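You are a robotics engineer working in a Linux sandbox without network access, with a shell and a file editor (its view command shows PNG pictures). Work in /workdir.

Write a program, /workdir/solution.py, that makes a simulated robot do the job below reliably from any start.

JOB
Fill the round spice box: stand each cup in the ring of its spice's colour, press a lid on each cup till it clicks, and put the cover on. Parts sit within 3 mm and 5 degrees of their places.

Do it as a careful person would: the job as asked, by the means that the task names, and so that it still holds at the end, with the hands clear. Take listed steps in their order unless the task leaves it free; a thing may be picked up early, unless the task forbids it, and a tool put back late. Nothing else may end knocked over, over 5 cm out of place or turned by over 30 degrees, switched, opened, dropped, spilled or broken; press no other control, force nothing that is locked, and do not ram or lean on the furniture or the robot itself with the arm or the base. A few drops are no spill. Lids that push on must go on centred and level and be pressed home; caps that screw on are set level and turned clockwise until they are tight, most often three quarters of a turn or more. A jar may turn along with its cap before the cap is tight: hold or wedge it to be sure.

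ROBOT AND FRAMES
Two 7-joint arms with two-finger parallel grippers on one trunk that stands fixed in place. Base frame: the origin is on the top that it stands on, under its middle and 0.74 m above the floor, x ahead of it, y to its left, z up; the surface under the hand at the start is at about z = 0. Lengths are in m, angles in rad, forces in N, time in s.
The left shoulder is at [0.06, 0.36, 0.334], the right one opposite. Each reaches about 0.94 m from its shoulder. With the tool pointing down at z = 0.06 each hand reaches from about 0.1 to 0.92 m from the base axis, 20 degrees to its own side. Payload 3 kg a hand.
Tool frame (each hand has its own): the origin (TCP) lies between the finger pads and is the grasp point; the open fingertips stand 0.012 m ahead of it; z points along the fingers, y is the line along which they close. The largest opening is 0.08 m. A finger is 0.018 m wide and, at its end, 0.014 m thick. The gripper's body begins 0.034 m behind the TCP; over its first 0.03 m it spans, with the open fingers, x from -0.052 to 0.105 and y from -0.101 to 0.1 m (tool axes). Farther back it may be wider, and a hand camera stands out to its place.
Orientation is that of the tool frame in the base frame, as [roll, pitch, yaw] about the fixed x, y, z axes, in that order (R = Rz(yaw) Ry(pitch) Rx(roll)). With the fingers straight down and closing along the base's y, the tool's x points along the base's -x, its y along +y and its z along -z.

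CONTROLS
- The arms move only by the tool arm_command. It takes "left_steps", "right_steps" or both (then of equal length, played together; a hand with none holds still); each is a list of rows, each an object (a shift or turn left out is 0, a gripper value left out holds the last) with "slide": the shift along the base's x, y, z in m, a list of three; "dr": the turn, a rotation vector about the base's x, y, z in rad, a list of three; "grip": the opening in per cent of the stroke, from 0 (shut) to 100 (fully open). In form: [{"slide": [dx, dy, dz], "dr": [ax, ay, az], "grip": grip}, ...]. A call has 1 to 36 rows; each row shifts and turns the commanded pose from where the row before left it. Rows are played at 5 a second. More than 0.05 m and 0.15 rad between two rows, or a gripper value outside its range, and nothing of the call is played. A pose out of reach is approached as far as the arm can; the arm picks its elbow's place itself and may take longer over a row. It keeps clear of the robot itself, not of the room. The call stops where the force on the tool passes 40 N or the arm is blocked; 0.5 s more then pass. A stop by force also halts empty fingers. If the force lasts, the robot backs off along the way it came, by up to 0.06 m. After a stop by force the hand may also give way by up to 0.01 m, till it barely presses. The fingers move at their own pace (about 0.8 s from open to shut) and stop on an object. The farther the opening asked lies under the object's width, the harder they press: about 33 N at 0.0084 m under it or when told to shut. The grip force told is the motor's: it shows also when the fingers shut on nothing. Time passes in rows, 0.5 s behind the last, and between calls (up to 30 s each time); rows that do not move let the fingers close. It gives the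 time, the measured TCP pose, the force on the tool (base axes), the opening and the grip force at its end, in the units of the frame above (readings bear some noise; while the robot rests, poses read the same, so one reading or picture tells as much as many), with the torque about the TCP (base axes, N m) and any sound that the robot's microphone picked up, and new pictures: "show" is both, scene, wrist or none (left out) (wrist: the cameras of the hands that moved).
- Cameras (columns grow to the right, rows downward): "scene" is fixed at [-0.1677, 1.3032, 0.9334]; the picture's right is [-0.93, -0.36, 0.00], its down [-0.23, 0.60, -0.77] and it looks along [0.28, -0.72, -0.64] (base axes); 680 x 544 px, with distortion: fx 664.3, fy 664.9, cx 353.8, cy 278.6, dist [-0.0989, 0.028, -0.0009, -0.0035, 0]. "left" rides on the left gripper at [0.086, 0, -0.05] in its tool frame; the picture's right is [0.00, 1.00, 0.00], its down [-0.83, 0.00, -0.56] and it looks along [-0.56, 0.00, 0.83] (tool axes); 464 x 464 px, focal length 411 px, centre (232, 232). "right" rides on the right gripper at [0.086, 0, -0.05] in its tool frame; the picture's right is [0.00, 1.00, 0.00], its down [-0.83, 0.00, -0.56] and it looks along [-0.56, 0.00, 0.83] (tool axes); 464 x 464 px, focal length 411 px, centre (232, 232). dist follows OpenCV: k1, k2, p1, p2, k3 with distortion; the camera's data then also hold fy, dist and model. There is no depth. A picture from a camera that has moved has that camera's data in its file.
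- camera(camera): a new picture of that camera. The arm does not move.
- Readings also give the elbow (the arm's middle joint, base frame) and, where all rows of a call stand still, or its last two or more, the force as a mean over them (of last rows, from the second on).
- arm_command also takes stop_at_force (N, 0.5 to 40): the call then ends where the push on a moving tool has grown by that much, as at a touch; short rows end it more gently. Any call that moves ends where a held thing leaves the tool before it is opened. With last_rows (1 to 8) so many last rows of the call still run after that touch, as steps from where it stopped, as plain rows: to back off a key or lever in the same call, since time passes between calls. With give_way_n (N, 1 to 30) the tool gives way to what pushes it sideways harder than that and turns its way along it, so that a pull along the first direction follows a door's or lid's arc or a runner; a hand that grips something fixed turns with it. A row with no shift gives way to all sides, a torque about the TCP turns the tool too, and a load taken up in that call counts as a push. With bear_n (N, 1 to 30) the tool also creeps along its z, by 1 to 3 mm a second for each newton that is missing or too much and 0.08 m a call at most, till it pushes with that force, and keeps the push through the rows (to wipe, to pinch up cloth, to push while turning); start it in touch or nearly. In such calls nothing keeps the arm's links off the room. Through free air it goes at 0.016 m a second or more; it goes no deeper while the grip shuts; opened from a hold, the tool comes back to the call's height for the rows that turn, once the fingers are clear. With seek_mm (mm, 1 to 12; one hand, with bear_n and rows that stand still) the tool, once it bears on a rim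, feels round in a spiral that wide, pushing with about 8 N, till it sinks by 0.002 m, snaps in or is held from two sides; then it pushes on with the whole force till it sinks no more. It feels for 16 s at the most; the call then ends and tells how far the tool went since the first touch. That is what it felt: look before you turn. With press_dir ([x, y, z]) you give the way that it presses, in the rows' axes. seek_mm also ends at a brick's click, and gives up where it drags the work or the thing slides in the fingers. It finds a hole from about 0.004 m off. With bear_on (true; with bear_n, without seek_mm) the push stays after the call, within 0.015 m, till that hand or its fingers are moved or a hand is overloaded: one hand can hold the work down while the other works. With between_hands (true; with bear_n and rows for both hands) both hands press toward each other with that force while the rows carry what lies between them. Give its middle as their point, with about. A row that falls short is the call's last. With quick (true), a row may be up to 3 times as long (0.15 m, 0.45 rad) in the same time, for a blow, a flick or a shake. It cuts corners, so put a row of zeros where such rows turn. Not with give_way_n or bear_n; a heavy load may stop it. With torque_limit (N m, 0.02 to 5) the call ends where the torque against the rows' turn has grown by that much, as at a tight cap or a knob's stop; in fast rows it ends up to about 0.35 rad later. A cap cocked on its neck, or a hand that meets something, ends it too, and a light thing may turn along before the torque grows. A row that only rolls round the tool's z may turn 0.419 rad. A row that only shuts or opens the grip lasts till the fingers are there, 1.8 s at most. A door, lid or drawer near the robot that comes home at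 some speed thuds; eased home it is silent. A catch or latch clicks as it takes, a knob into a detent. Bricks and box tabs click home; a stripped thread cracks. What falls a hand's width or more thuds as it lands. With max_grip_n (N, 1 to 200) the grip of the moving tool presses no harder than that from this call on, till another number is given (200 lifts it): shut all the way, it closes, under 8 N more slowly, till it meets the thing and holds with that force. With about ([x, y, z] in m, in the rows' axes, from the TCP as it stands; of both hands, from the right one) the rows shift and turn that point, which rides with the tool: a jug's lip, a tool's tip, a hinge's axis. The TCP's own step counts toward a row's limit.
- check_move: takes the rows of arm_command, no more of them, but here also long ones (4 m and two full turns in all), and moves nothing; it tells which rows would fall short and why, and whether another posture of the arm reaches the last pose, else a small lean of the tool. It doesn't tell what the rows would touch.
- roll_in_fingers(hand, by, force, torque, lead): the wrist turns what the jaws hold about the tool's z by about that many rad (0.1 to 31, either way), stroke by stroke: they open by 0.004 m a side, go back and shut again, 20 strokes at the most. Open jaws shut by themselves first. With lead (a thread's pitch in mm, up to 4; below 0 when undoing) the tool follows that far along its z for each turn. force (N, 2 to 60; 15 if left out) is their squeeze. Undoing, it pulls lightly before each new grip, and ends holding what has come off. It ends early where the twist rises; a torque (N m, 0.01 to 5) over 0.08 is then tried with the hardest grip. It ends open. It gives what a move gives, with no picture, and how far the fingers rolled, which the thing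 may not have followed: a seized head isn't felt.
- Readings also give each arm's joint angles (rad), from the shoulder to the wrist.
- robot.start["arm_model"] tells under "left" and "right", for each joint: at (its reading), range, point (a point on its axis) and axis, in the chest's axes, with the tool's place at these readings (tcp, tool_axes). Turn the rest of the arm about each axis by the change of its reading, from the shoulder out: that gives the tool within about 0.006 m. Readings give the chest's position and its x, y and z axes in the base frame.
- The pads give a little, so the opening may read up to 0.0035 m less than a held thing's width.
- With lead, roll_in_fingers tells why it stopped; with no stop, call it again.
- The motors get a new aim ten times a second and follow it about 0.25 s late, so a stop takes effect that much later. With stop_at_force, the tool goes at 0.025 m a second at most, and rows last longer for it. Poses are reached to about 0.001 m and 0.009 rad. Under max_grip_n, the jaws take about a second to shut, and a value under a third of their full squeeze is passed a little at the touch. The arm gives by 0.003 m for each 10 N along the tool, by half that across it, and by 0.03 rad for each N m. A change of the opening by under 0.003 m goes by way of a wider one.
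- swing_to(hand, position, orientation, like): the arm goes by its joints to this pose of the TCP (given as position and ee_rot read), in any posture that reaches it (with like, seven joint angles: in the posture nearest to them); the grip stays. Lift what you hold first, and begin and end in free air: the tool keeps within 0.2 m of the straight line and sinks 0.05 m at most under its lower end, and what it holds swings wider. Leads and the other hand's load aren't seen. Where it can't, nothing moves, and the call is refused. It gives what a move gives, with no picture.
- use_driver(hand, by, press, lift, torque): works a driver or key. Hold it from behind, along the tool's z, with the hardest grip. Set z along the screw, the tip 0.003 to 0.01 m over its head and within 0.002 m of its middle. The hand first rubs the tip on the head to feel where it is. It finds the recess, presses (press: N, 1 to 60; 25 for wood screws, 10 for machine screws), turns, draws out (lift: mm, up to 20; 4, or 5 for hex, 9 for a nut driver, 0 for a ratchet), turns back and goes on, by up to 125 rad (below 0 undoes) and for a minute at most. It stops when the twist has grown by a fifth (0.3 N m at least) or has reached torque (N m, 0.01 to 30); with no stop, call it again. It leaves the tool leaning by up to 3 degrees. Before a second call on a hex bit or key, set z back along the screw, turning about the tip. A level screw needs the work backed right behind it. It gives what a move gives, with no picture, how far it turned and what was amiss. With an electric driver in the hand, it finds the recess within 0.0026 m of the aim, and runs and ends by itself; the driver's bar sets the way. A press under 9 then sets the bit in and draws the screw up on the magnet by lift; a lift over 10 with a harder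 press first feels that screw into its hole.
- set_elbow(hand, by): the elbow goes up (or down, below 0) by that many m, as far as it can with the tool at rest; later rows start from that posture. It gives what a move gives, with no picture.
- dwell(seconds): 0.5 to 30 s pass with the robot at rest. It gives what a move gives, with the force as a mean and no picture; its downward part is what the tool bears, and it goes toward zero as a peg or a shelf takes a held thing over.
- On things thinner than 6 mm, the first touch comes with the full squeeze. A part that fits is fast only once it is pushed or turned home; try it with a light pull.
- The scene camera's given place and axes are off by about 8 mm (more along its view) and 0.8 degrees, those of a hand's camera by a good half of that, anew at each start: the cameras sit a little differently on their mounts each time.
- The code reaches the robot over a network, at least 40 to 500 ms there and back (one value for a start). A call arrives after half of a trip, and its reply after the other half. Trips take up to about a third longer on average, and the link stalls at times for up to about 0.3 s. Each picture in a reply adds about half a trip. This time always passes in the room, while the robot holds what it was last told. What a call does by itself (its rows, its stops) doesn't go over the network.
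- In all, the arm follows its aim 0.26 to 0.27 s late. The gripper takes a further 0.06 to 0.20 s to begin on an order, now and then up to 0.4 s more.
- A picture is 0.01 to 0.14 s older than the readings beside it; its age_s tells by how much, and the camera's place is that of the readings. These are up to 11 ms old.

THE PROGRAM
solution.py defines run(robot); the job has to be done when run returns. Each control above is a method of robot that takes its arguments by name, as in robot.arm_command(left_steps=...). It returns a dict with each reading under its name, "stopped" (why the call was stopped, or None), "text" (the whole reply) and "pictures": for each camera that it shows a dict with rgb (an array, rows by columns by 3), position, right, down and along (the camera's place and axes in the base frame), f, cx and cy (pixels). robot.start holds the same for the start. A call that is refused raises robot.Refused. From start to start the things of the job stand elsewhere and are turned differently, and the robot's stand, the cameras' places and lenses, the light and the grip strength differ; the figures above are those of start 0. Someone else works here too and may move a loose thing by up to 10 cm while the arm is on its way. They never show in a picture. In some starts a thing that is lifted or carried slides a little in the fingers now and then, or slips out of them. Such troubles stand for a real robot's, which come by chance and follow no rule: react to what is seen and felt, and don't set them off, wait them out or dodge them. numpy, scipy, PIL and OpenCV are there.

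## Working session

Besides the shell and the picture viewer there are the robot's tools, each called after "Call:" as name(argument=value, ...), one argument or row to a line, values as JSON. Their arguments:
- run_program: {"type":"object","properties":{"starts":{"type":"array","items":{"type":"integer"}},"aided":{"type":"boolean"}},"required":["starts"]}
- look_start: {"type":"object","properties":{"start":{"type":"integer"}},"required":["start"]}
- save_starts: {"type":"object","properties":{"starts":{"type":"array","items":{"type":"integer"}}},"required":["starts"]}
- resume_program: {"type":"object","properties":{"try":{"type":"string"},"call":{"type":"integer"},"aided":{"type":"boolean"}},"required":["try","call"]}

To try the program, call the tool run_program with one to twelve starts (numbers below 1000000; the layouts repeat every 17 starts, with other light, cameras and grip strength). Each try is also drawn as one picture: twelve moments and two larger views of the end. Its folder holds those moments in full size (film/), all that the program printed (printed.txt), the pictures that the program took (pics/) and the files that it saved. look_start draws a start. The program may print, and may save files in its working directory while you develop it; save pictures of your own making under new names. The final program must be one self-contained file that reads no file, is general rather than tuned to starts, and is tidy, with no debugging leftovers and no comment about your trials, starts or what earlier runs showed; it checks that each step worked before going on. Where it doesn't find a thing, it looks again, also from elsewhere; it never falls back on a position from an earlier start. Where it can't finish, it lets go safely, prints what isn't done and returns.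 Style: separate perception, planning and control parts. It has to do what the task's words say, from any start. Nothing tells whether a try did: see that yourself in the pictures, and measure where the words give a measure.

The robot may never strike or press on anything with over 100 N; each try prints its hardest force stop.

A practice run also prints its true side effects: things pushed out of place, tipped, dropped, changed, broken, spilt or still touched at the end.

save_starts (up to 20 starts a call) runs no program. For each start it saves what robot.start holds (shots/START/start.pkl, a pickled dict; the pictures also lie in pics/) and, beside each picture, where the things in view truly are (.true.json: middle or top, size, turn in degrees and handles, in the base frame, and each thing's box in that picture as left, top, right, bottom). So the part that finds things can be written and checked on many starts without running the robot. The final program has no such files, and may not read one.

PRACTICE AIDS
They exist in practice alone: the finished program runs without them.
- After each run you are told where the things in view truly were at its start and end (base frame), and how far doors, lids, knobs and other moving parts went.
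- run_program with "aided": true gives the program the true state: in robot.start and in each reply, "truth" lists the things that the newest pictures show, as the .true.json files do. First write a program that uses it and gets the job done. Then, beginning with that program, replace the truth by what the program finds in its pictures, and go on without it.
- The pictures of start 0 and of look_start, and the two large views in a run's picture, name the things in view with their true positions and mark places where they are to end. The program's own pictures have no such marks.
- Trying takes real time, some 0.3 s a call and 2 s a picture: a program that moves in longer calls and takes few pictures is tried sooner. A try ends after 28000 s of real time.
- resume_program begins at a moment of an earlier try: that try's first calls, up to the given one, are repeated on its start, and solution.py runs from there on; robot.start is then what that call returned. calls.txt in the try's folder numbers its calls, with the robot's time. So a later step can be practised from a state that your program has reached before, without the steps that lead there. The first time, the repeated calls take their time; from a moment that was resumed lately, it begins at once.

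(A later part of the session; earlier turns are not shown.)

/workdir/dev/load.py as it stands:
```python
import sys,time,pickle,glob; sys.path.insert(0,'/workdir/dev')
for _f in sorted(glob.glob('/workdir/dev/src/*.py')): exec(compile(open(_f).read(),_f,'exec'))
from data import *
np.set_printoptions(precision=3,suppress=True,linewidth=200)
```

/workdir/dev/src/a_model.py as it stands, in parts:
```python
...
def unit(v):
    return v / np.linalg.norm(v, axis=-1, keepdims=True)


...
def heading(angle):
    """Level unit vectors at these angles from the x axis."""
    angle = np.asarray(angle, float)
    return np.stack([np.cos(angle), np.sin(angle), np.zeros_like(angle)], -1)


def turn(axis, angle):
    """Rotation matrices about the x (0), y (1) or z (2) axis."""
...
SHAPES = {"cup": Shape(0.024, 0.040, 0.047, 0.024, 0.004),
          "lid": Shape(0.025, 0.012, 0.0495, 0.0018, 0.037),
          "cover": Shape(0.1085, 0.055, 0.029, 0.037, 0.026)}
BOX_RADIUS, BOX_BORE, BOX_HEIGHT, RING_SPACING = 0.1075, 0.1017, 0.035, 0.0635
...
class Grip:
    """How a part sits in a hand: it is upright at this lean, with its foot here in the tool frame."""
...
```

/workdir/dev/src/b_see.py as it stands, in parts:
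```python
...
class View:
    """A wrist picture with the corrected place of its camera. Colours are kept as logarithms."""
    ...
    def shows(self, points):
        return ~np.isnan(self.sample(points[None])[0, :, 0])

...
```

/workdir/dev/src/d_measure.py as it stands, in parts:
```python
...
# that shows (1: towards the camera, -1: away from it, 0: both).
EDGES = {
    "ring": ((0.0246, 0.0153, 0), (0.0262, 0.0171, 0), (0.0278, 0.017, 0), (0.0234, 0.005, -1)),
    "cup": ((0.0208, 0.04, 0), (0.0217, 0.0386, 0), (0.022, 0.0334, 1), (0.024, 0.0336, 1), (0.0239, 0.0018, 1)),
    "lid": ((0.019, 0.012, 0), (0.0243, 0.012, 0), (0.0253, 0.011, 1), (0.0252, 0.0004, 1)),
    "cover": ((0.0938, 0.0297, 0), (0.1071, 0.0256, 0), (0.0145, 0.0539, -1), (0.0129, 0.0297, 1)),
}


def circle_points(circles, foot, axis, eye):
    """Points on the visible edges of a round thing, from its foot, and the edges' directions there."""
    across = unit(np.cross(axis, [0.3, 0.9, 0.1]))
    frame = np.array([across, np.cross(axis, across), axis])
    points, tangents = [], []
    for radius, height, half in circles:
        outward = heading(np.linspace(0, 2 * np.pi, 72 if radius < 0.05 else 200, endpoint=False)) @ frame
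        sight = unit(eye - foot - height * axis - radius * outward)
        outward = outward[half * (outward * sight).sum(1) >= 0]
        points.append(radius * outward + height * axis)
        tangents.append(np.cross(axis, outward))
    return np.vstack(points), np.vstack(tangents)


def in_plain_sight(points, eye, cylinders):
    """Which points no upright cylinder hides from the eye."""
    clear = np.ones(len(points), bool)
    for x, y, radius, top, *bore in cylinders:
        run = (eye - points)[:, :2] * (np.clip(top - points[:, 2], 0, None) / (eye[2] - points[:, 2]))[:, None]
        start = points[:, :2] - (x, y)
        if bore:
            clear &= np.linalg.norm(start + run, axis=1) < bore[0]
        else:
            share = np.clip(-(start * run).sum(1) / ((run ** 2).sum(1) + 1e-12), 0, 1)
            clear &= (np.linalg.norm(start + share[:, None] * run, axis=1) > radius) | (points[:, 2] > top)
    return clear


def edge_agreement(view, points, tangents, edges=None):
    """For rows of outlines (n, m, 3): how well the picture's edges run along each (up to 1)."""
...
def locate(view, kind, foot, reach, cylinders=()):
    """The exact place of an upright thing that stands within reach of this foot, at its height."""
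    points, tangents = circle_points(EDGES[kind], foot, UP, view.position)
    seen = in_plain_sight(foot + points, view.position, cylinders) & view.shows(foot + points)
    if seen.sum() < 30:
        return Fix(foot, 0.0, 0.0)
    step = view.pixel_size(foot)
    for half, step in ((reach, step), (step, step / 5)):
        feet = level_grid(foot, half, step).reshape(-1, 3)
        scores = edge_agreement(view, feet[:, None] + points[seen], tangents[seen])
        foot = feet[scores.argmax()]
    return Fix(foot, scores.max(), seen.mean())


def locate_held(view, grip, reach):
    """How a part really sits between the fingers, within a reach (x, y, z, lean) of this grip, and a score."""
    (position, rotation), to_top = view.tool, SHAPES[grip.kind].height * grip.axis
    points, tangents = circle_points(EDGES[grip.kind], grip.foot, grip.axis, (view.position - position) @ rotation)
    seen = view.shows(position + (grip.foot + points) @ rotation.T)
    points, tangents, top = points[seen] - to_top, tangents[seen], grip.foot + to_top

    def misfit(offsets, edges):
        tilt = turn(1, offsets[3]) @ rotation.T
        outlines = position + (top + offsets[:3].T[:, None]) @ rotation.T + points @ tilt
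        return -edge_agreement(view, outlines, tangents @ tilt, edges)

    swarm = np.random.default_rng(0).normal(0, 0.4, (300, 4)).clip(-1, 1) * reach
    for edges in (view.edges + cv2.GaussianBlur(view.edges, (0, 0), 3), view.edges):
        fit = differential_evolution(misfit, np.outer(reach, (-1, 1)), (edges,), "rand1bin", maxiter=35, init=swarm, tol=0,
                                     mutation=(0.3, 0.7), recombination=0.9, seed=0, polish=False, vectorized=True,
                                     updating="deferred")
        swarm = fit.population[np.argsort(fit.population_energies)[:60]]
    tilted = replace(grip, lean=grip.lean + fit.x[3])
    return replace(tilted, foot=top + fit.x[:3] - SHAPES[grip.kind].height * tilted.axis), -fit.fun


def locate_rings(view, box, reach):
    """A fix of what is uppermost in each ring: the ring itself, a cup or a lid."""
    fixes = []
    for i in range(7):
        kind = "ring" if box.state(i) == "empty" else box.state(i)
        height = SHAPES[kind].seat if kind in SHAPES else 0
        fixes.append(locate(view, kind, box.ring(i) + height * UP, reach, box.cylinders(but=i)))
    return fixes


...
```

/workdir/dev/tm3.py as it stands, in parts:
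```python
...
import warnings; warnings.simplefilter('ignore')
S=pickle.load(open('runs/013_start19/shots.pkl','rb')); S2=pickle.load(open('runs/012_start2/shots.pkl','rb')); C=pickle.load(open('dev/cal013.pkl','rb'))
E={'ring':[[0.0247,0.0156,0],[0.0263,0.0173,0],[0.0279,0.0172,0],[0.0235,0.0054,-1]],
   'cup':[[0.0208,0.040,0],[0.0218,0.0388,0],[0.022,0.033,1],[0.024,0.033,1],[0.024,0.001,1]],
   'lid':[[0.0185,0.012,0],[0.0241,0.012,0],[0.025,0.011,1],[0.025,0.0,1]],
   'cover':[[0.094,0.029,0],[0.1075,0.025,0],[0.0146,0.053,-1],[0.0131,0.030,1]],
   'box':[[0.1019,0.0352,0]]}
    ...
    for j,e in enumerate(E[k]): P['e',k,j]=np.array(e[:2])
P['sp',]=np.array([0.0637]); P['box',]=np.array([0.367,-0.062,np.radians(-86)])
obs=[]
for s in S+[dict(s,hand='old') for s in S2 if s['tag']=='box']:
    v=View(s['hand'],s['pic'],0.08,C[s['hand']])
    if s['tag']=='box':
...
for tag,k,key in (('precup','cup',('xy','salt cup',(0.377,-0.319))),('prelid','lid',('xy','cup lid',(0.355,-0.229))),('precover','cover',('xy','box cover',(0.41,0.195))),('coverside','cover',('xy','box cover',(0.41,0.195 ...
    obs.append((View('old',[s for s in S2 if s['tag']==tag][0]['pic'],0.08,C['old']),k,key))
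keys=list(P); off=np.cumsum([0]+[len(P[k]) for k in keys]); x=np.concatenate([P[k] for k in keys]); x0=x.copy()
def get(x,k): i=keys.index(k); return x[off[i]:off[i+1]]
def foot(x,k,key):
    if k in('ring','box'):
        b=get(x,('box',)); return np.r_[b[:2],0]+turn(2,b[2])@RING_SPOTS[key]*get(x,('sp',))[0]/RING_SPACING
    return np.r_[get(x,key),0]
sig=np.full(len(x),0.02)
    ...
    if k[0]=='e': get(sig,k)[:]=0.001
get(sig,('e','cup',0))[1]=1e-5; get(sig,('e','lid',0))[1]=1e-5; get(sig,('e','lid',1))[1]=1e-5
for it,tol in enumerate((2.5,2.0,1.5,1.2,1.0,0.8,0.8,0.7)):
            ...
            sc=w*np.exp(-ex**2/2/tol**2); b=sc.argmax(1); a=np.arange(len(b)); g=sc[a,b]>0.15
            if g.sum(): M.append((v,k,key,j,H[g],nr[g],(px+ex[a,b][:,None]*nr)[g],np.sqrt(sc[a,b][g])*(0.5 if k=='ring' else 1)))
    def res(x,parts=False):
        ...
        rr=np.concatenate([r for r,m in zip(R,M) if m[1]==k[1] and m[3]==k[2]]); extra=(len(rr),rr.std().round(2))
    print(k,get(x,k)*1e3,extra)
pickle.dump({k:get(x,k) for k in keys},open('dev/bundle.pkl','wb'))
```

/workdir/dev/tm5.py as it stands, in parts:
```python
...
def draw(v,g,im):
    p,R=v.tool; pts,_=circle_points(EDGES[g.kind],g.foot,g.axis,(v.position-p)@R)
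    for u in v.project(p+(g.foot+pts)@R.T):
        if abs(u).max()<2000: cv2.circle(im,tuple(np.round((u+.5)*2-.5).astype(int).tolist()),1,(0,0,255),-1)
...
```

View /workdir/dev/a.png

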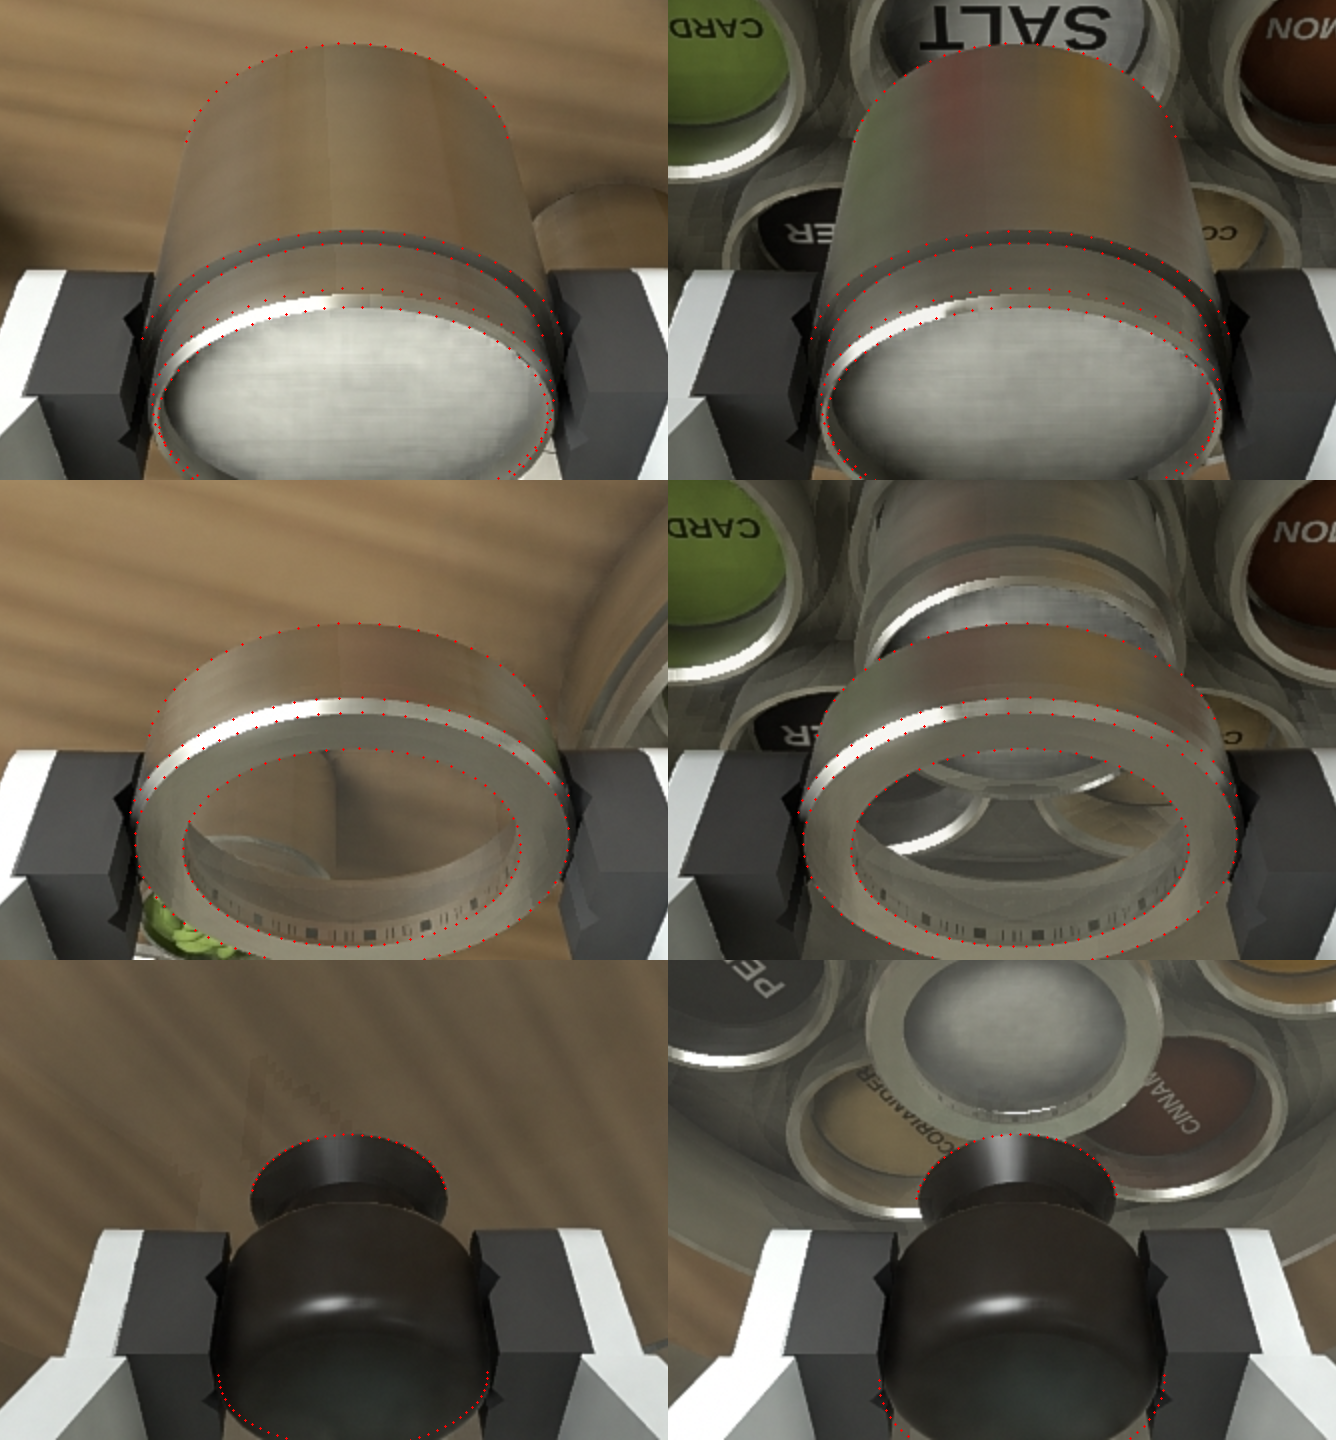

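```bash
cd /workdir && python3 - <<'EOF'
s=open('dev/tm3.py').read()
s=s.replace("View(s['hand'],s['pic'],0.08,","View(s['hand'],s['pic'],None,0.08,").replace("['pic'],0.08,C['old'])","['pic'],None,0.08,C['old'])")
s=s.replace("C=pickle.load(open('dev/cal013.pkl','rb'))","B=pickle.load(open('dev/bundle.pkl','rb')); C={n:B['cal',n] for n in ('right','left','old')}")
s=s.replace("[[0.0208,0.040,0],[0.0218,0.0388,0],[0.022,0.033,1],[0.024,0.033,1],[0.024,0.001,1]]","[[0.0208,0.040,0],[0.0218,0.039,0],[0.022,0.0334,1],[0.024,0.0336,1],[0.024,0.0018,1]]")
s=s.replace("[[0.0185,0.012,0],[0.0241,0.012,0],[0.025,0.011,1],[0.025,0.0,1]]","[[0.019,0.012,0],[0.0243,0.012,0],[0.0253,0.011,1],[0.0252,0.0003,1]]")
s=s.replace("[[0.094,0.029,0],[0.1075,0.025,0],[0.0146,0.053,-1],[0.0131,0.030,1]]","[[0.0938,0.0297,0],[0.1071,0.0256,0],[0.0145,0.0539,-1],[0.0129,0.0297,1],[0.0148,0.042,1]]")
s=s.replace("keys=list(P)","""for i,k,op,xy,z in ((9,'cup',.047,(.3772,-.3196),0),(10,'cup',.047,None,.036),(11,'cup',.047,None,.036),(12,'cup',.054,(.3675,-.0617),.004),(14,'lid',.049,None,.0131),(15,'lid',.049,None,.0131),(17,'lid',.056,(.3672,-.0613),.037),(20,'cover',.029,None,.0494),(21,'cover',.029,None,.0494)):
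    s=S2[i]; key=('xyz',i); v=View('old',s['pic'],s['pose'],op,C['old'])
    if xy: P[key]=np.r_[xy,z]
    else:
        g,_=locate_held(v,Grip('right',k,0,np.array([0,0,z])),np.array([.002,.001,.0005,.002])); P[key]=s['pose'][0]+s['pose'][1]@g.foot
    obs.append((v,k,key))
keys=list(P)""")
s=s.replace("    return np.r_[get(x,key),0]","    return np.r_[get(x,key),0][:3]")
s=s.replace("get(sig,('e','cup',0))[1]=1e-5;","for i in (9,12,17): get(sig,('xyz',i))[2]=1e-5\nget(sig,('e','cup',0))[1]=1e-5;")
s=s.replace("(0.5 if k=='ring' else 1)","(0.5 if k=='ring' else 2 if key and key[0]=='xyz' else 1)")
s=s.replace("get(x,k)*1e3,extra)","get(x,k)*1e3,extra,(get(x,k)-P[k])*1e3)").replace("open('dev/bundle.pkl','wb')","open('dev/bundle2.pkl','wb')")
s=s.replace("P['sp',]=np.array([0.0637])","P['sp',]=np.array([0.0635])").replace("np.radians(-86)","-1.5053")
open('dev/tm3.py','w').write(s)
EOF
python3 dev/tm3.py | tail -n 42
```

```text
7 28423 0.23928615452604018
('cal', 'right') [-2.254 -1.395  5.623  7.89  -0.133 -4.453]  [ 0.047 -0.032  0.065 -0.053 -0.166  0.075]
('cal', 'left') [ -7.161   5.965   5.013   1.867 -10.811   2.379]  [ 0.024 -0.108  0.073 -0.33  -0.079  0.08 ]
('cal', 'old') [-2.695  1.079 -1.511  3.467  3.384  0.983]  [ 0.025 -0.066  0.068 -0.236 -0.148  0.106]
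('e', 'ring', 0) [24.597 15.226] (5772, np.float64(0.18)) [-0.103 -0.374]
('e', 'ring', 1) [26.193 17.088] (5400, np.float64(0.18)) [-0.107 -0.212]
('e', 'ring', 2) [27.823 16.881] (5924, np.float64(0.18)) [-0.077 -0.319]
('e', 'ring', 3) [23.371  5.004] (2802, np.float64(0.17)) [-0.129 -0.396]
('e', 'cup', 0) [20.694 40.001] (874, np.float64(0.4)) [-0.106  0.001]
('e', 'cup', 1) [21.963 39.491] (798, np.float64(0.39)) [0.163 0.491]
('e', 'cup', 2) [21.906 33.456] (255, np.float64(0.27)) [-0.094  0.056]
('e', 'cup', 3) [23.92  33.487] (238, np.float64(0.31)) [-0.08  -0.113]
('e', 'cup', 4) [23.965  2.649] (228, np.float64(0.39)) [-0.035  0.849]
('e', 'lid', 0) [18.967 11.996] (355, np.float64(0.23)) [-0.033 -0.004]
('e', 'lid', 1) [24.18  12.003] (296, np.float64(0.33)) [-0.12   0.003]
('e', 'lid', 2) [25.365 11.117] (115, np.float64(0.25)) [0.065 0.117]
('e', 'lid', 3) [25.257  0.498] (127, np.float64(0.21)) [0.057 0.198]
('e', 'cover', 0) [93.766 29.609] (1210, np.float64(0.28)) [-0.034 -0.091]
('e', 'cover', 1) [107.076  25.548] (1055, np.float64(0.31)) [-0.024 -0.052]
('e', 'cover', 2) [14.419 53.944] (223, np.float64(0.31)) [-0.081  0.044]
('e', 'cover', 3) [12.75  29.328] (206, np.float64(0.32)) [-0.15  -0.372]
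('e', 'cover', 4) [14.568 41.357] (179, np.float64(0.44)) [-0.232 -0.643]
('e', 'box', 0) [101.654  34.792] (2263, np.float64(0.37)) [-0.246 -0.408]
('sp',) [63.459]  [-0.041]
('box',) [  366.946   -62.292 -1505.407]  [-0.054 -0.292 -0.107]
('xy', 'cardamom cup', (0.46, -0.224)) [ 459.638 -224.788]  [-0.362 -0.788]
('xy', 'cinnamon cup', (0.474, -0.432)) [ 473.621 -432.035]  [-0.379 -0.035]
('xy', 'cup lid', (0.198, -0.022)) [197.603 -22.334]  [-0.397 -0.334]
('xy', 'box cover', (0.41, 0.195)) [409.875 194.852]  [-0.125 -0.148]
('xy', 'chilli cup', (0.253, -0.227)) [ 253.356 -227.207]  [ 0.356 -0.207]
('xy', 'pepper cup', (0.163, -0.163)) [ 163.535 -163.292]  [ 0.535 -0.292]
('xy', 'salt cup', (0.377, -0.319)) [ 377.168 -319.634]  [ 0.168 -0.634]
('xy', 'cup lid', (0.355, -0.229)) [ 355.617 -228.963]  [0.617 0.037]
('xyz', 9) [ 376.337 -319.957   -0.   ]  [-0.863 -0.357 -0.   ]
('xyz', 10) [ 376.008 -319.946   74.539]  [-0.688 -0.082  0.457]
('xyz', 11) [367.897 -62.56   38.355]  [-0.588 -0.064 -0.148]
('xyz', 12) [367.542 -62.324   4.   ]  [ 0.042 -0.624 -0.   ]
('xyz', 14) [ 354.929 -229.641   76.062]  [ 0.013  0.093 -0.056]
('xyz', 15) [367.303 -62.791  56.284]  [ 0.067  0.037 -0.088]
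('xyz', 17) [367.078 -61.421  36.999]  [-0.122 -0.121 -0.001]
('xyz', 20) [409.5   192.203  72.617]  [-0.771 -1.183  1.585]
('xyz', 21) [366.698 -63.2    55.595]  [-0.272 -0.386  0.492]
```

```bash
cd /workdir && python3 - <<'EOF'
p='dev/src/d_measure.py'; s=open(p).read()
a=s.index('EDGES = {'); b=s.index('def in_plain_sight')
s=s[:a]+'''EDGES = {
    "ring": ((0.0246, 0.0152, 0), (0.0262, 0.0171, 0), (0.0278, 0.0169, 0), (0.0234, 0.005, -1)),
    "cup": ((0.0207, 0.04, 0), (0.0219, 0.0394, 0), (0.0219, 0.0335, 1), (0.024, 0.0335, 1), (0.024, 0.0026, 1)),
    "lid": ((0.019, 0.012, 0), (0.0242, 0.012, 0), (0.0253, 0.0111, 1), (0.0253, 0.0005, 1)),
    "cover": ((0.0938, 0.0296, 0), (0.1071, 0.0255, 0), (0.0144, 0.0539, -1), (0.0128, 0.0294, 1), (0.0146, 0.0414, 1)),
    "box": ((BOX_BORE, 0.0348, 0),),
}


def outline_of(kind, foot, axis, eye):
    """Points on the edges of a round thing that an eye sees, from its foot, and the edges' directions there."""
    across = unit(np.cross(axis, eye - foot + 1e-9))
    frame = np.array([across, np.cross(across, axis), axis])
    points, tangents = [], []
    for radius, height, half in EDGES[kind]:
        outward = heading(np.linspace(0, 2 * np.pi, 72 if radius < 0.05 else 200, endpoint=False)) @ frame
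        outward = outward[half * (outward @ (eye - foot) - radius) >= 0]
        points.append(radius * outward + height * axis)
        tangents.append(np.cross(axis, outward))
    radius, off_axis = SHAPES["cup"].radius, frame[1] @ (eye - foot)
    if kind == "cup" and off_axis > 2 * radius:
        for side in np.arcsin(radius / off_axis) * np.array([1, -1]) + (0, np.pi):
            points.append(radius * heading(side) @ frame + np.linspace(0.004, 0.03, 20)[:, None] * axis)
            tangents.append(np.tile(axis, (20, 1)))
    return np.vstack(points), np.vstack(tangents)


'''+s[b:]
s=s.replace("circle_points(EDGES[kind], ","outline_of(kind, ")
a=s.index('def locate_held'); b=s.index('def locate_rings')
s=s[:a]+'''def locate_held(view, grip, reach):
    """How a part really sits between the fingers, within a reach (x, y, z, lean) of this grip, and a score."""
    (position, rotation), height = view.tool, SHAPES[grip.kind].height
    top, found = grip.foot + height * grip.axis, grip

    def misfit(offsets, edges, points, tangents):
        tilt = turn(1, grip.lean + offsets[3] - found.lean) @ rotation.T
        outlines = position + (top + offsets[:3].T[:, None]) @ rotation.T + points @ tilt
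        return 0.03 * ((offsets.T / reach) ** 2).sum(1) - edge_agreement(view, outlines, tangents @ tilt, edges)

    swarm = np.random.default_rng(0).normal(0, 0.4, (300, 4)).clip(-1, 1) * reach
    for edges in (view.edges + cv2.GaussianBlur(view.edges, (0, 0), 3), view.edges):
        points, tangents = outline_of(grip.kind, found.foot, found.axis, (view.position - position) @ rotation)
        seen = view.shows(position + (found.foot + points) @ rotation.T)
        fit = differential_evolution(misfit, np.outer(reach, (-1, 1)), (edges, points[seen] - height * found.axis, tangents[seen]),
                                     "rand1bin", maxiter=40, init=swarm, tol=0, mutation=(0.3, 0.7), recombination=0.9,
                                     seed=0, polish=False, vectorized=True, updating="deferred")
        swarm = fit.population[np.argsort(fit.population_energies)[:80]]
        found = replace(grip, lean=grip.lean + fit.x[3])
        found = replace(found, foot=top + fit.x[:3] - height * found.axis)
    return found, -fit.fun


'''+s[b:]
open(p,'w').write(s)
EOF
sed -i 's/circle_points(EDGES\[g.kind\],/outline_of(g.kind,/; s/bundle.pkl/bundle2.pkl/' dev/tm5.py; python3 dev/tm5.py
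```

```text
cup held [ 0.504 -0.149  2.37 ] -0.06 0.68 0.92
cup held [ 0.791 -0.07   3.574] -0.09 0.63 1.08
cup held [ 0.518 -0.153  2.365] -0.061 0.69 0.95
cup held [ 0.481 -0.146  2.384] -0.06 0.67 0.77
cup held [-0.29  -0.184  0.116] -0.001 0.71 0.65
cup held [-0.252 -0.206  0.012] 0.0 0.72 0.7
cup lifted [-0.559 -0.339  0.255] -0.01 0.73 0.71
cup lifted [-0.572 -0.337  0.298] -0.011 0.68 0.89
cup lifted [-0.567 -0.342  0.28 ] -0.011 0.68 0.89
cup lifted [-0.564 -0.338  0.272] -0.01 0.72 0.76
cup lifted [-0.58  -0.381  0.454] -0.014 0.53 0.76
cup lifted [-0.397 -0.406 -0.029] -0.007 0.72 0.72
preplace [-0.313 -0.292 -0.407] -0.005 0.72 0.79
preplace [-0.326 -0.281 -0.421] -0.004 0.71 0.71
preplace [ 1.1   -0.099  3.407] -0.107 0.45 1.03
preplace [-0.328 -0.287 -0.371] -0.005 0.72 0.79
preplace [-0.308 -0.279 -0.474] -0.004 0.72 0.67
preplace [-0.342 -0.279 -0.435] -0.004 0.71 0.66
lid lifted [-0.309 -0.541  0.324] 0.002 0.75 0.75
lid lifted [-0.298 -0.523  0.313] 0.002 0.73 0.82
lid lifted [-0.32  -0.543  0.336] 0.002 0.75 0.81
lid lifted [-0.298 -0.539  0.32 ] 0.002 0.74 0.88
lid lifted [-0.313 -0.535  0.325] 0.002 0.75 0.83
lid lifted [-0.322 -0.54   0.336] 0.002 0.75 0.68
prelidplace [-0.295 -0.524  0.056] 0.004 0.78 0.73
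prelidplace [-0.309 -0.529  0.065] 0.004 0.78 0.74
prelidplace [-0.306 -0.538  0.06 ] 0.004 0.78 0.72
prelidplace [-0.266 -0.518  0.036] 0.003 0.75 0.74
prelidplace [-0.293 -0.499  0.047] 0.004 0.76 0.69
prelidplace [-0.307 -0.525  0.062] 0.004 0.78 0.73
pressed [ 0.02  -0.588  0.249] -0.002 0.65 0.69
pressed [ 0.25  -0.563  0.112] -0.004 0.65 0.57
pressed [ 0.032 -0.585  0.238] -0.002 0.65 0.54
pressed [ 7.726 -0.584  8.965] 0.245 0.26 0.78
pressed [ 0.124 -0.594  0.18 ] -0.003 0.64 0.65
pressed [ 0.193 -0.557  0.137] -0.003 0.63 0.52
cover lifted [ 1.01  -0.277 -0.163] 0.005 0.79 0.46
cover lifted [ 0.975 -0.278 -0.157] 0.005 0.76 0.5
cover lifted [ 0.948 -0.288 -0.167] 0.006 0.73 0.36
cover lifted [ 0.963 -0.277 -0.159] 0.006 0.76 0.37
cover lifted [ 0.992 -0.276 -0.154] 0.005 0.78 0.39
cover lifted [ 0.977 -0.277 -0.242] 0.007 0.8 0.36
precoverplace [ 1.015 -0.099  0.024] 0.004 0.7 0.42
precoverplace [ 0.99  -0.092  0.038] 0.005 0.68 0.38
precoverplace [-0.421  0.054  3.364] -0.039 0.46 0.48
precoverplace [ 1.049 -0.103 -0.033] 0.005 0.71 0.37
precoverplace [-0.463  0.05   3.383] -0.038 0.46 0.46
precoverplace [ 1.008 -0.088  0.027] 0.005 0.7 0.49
```

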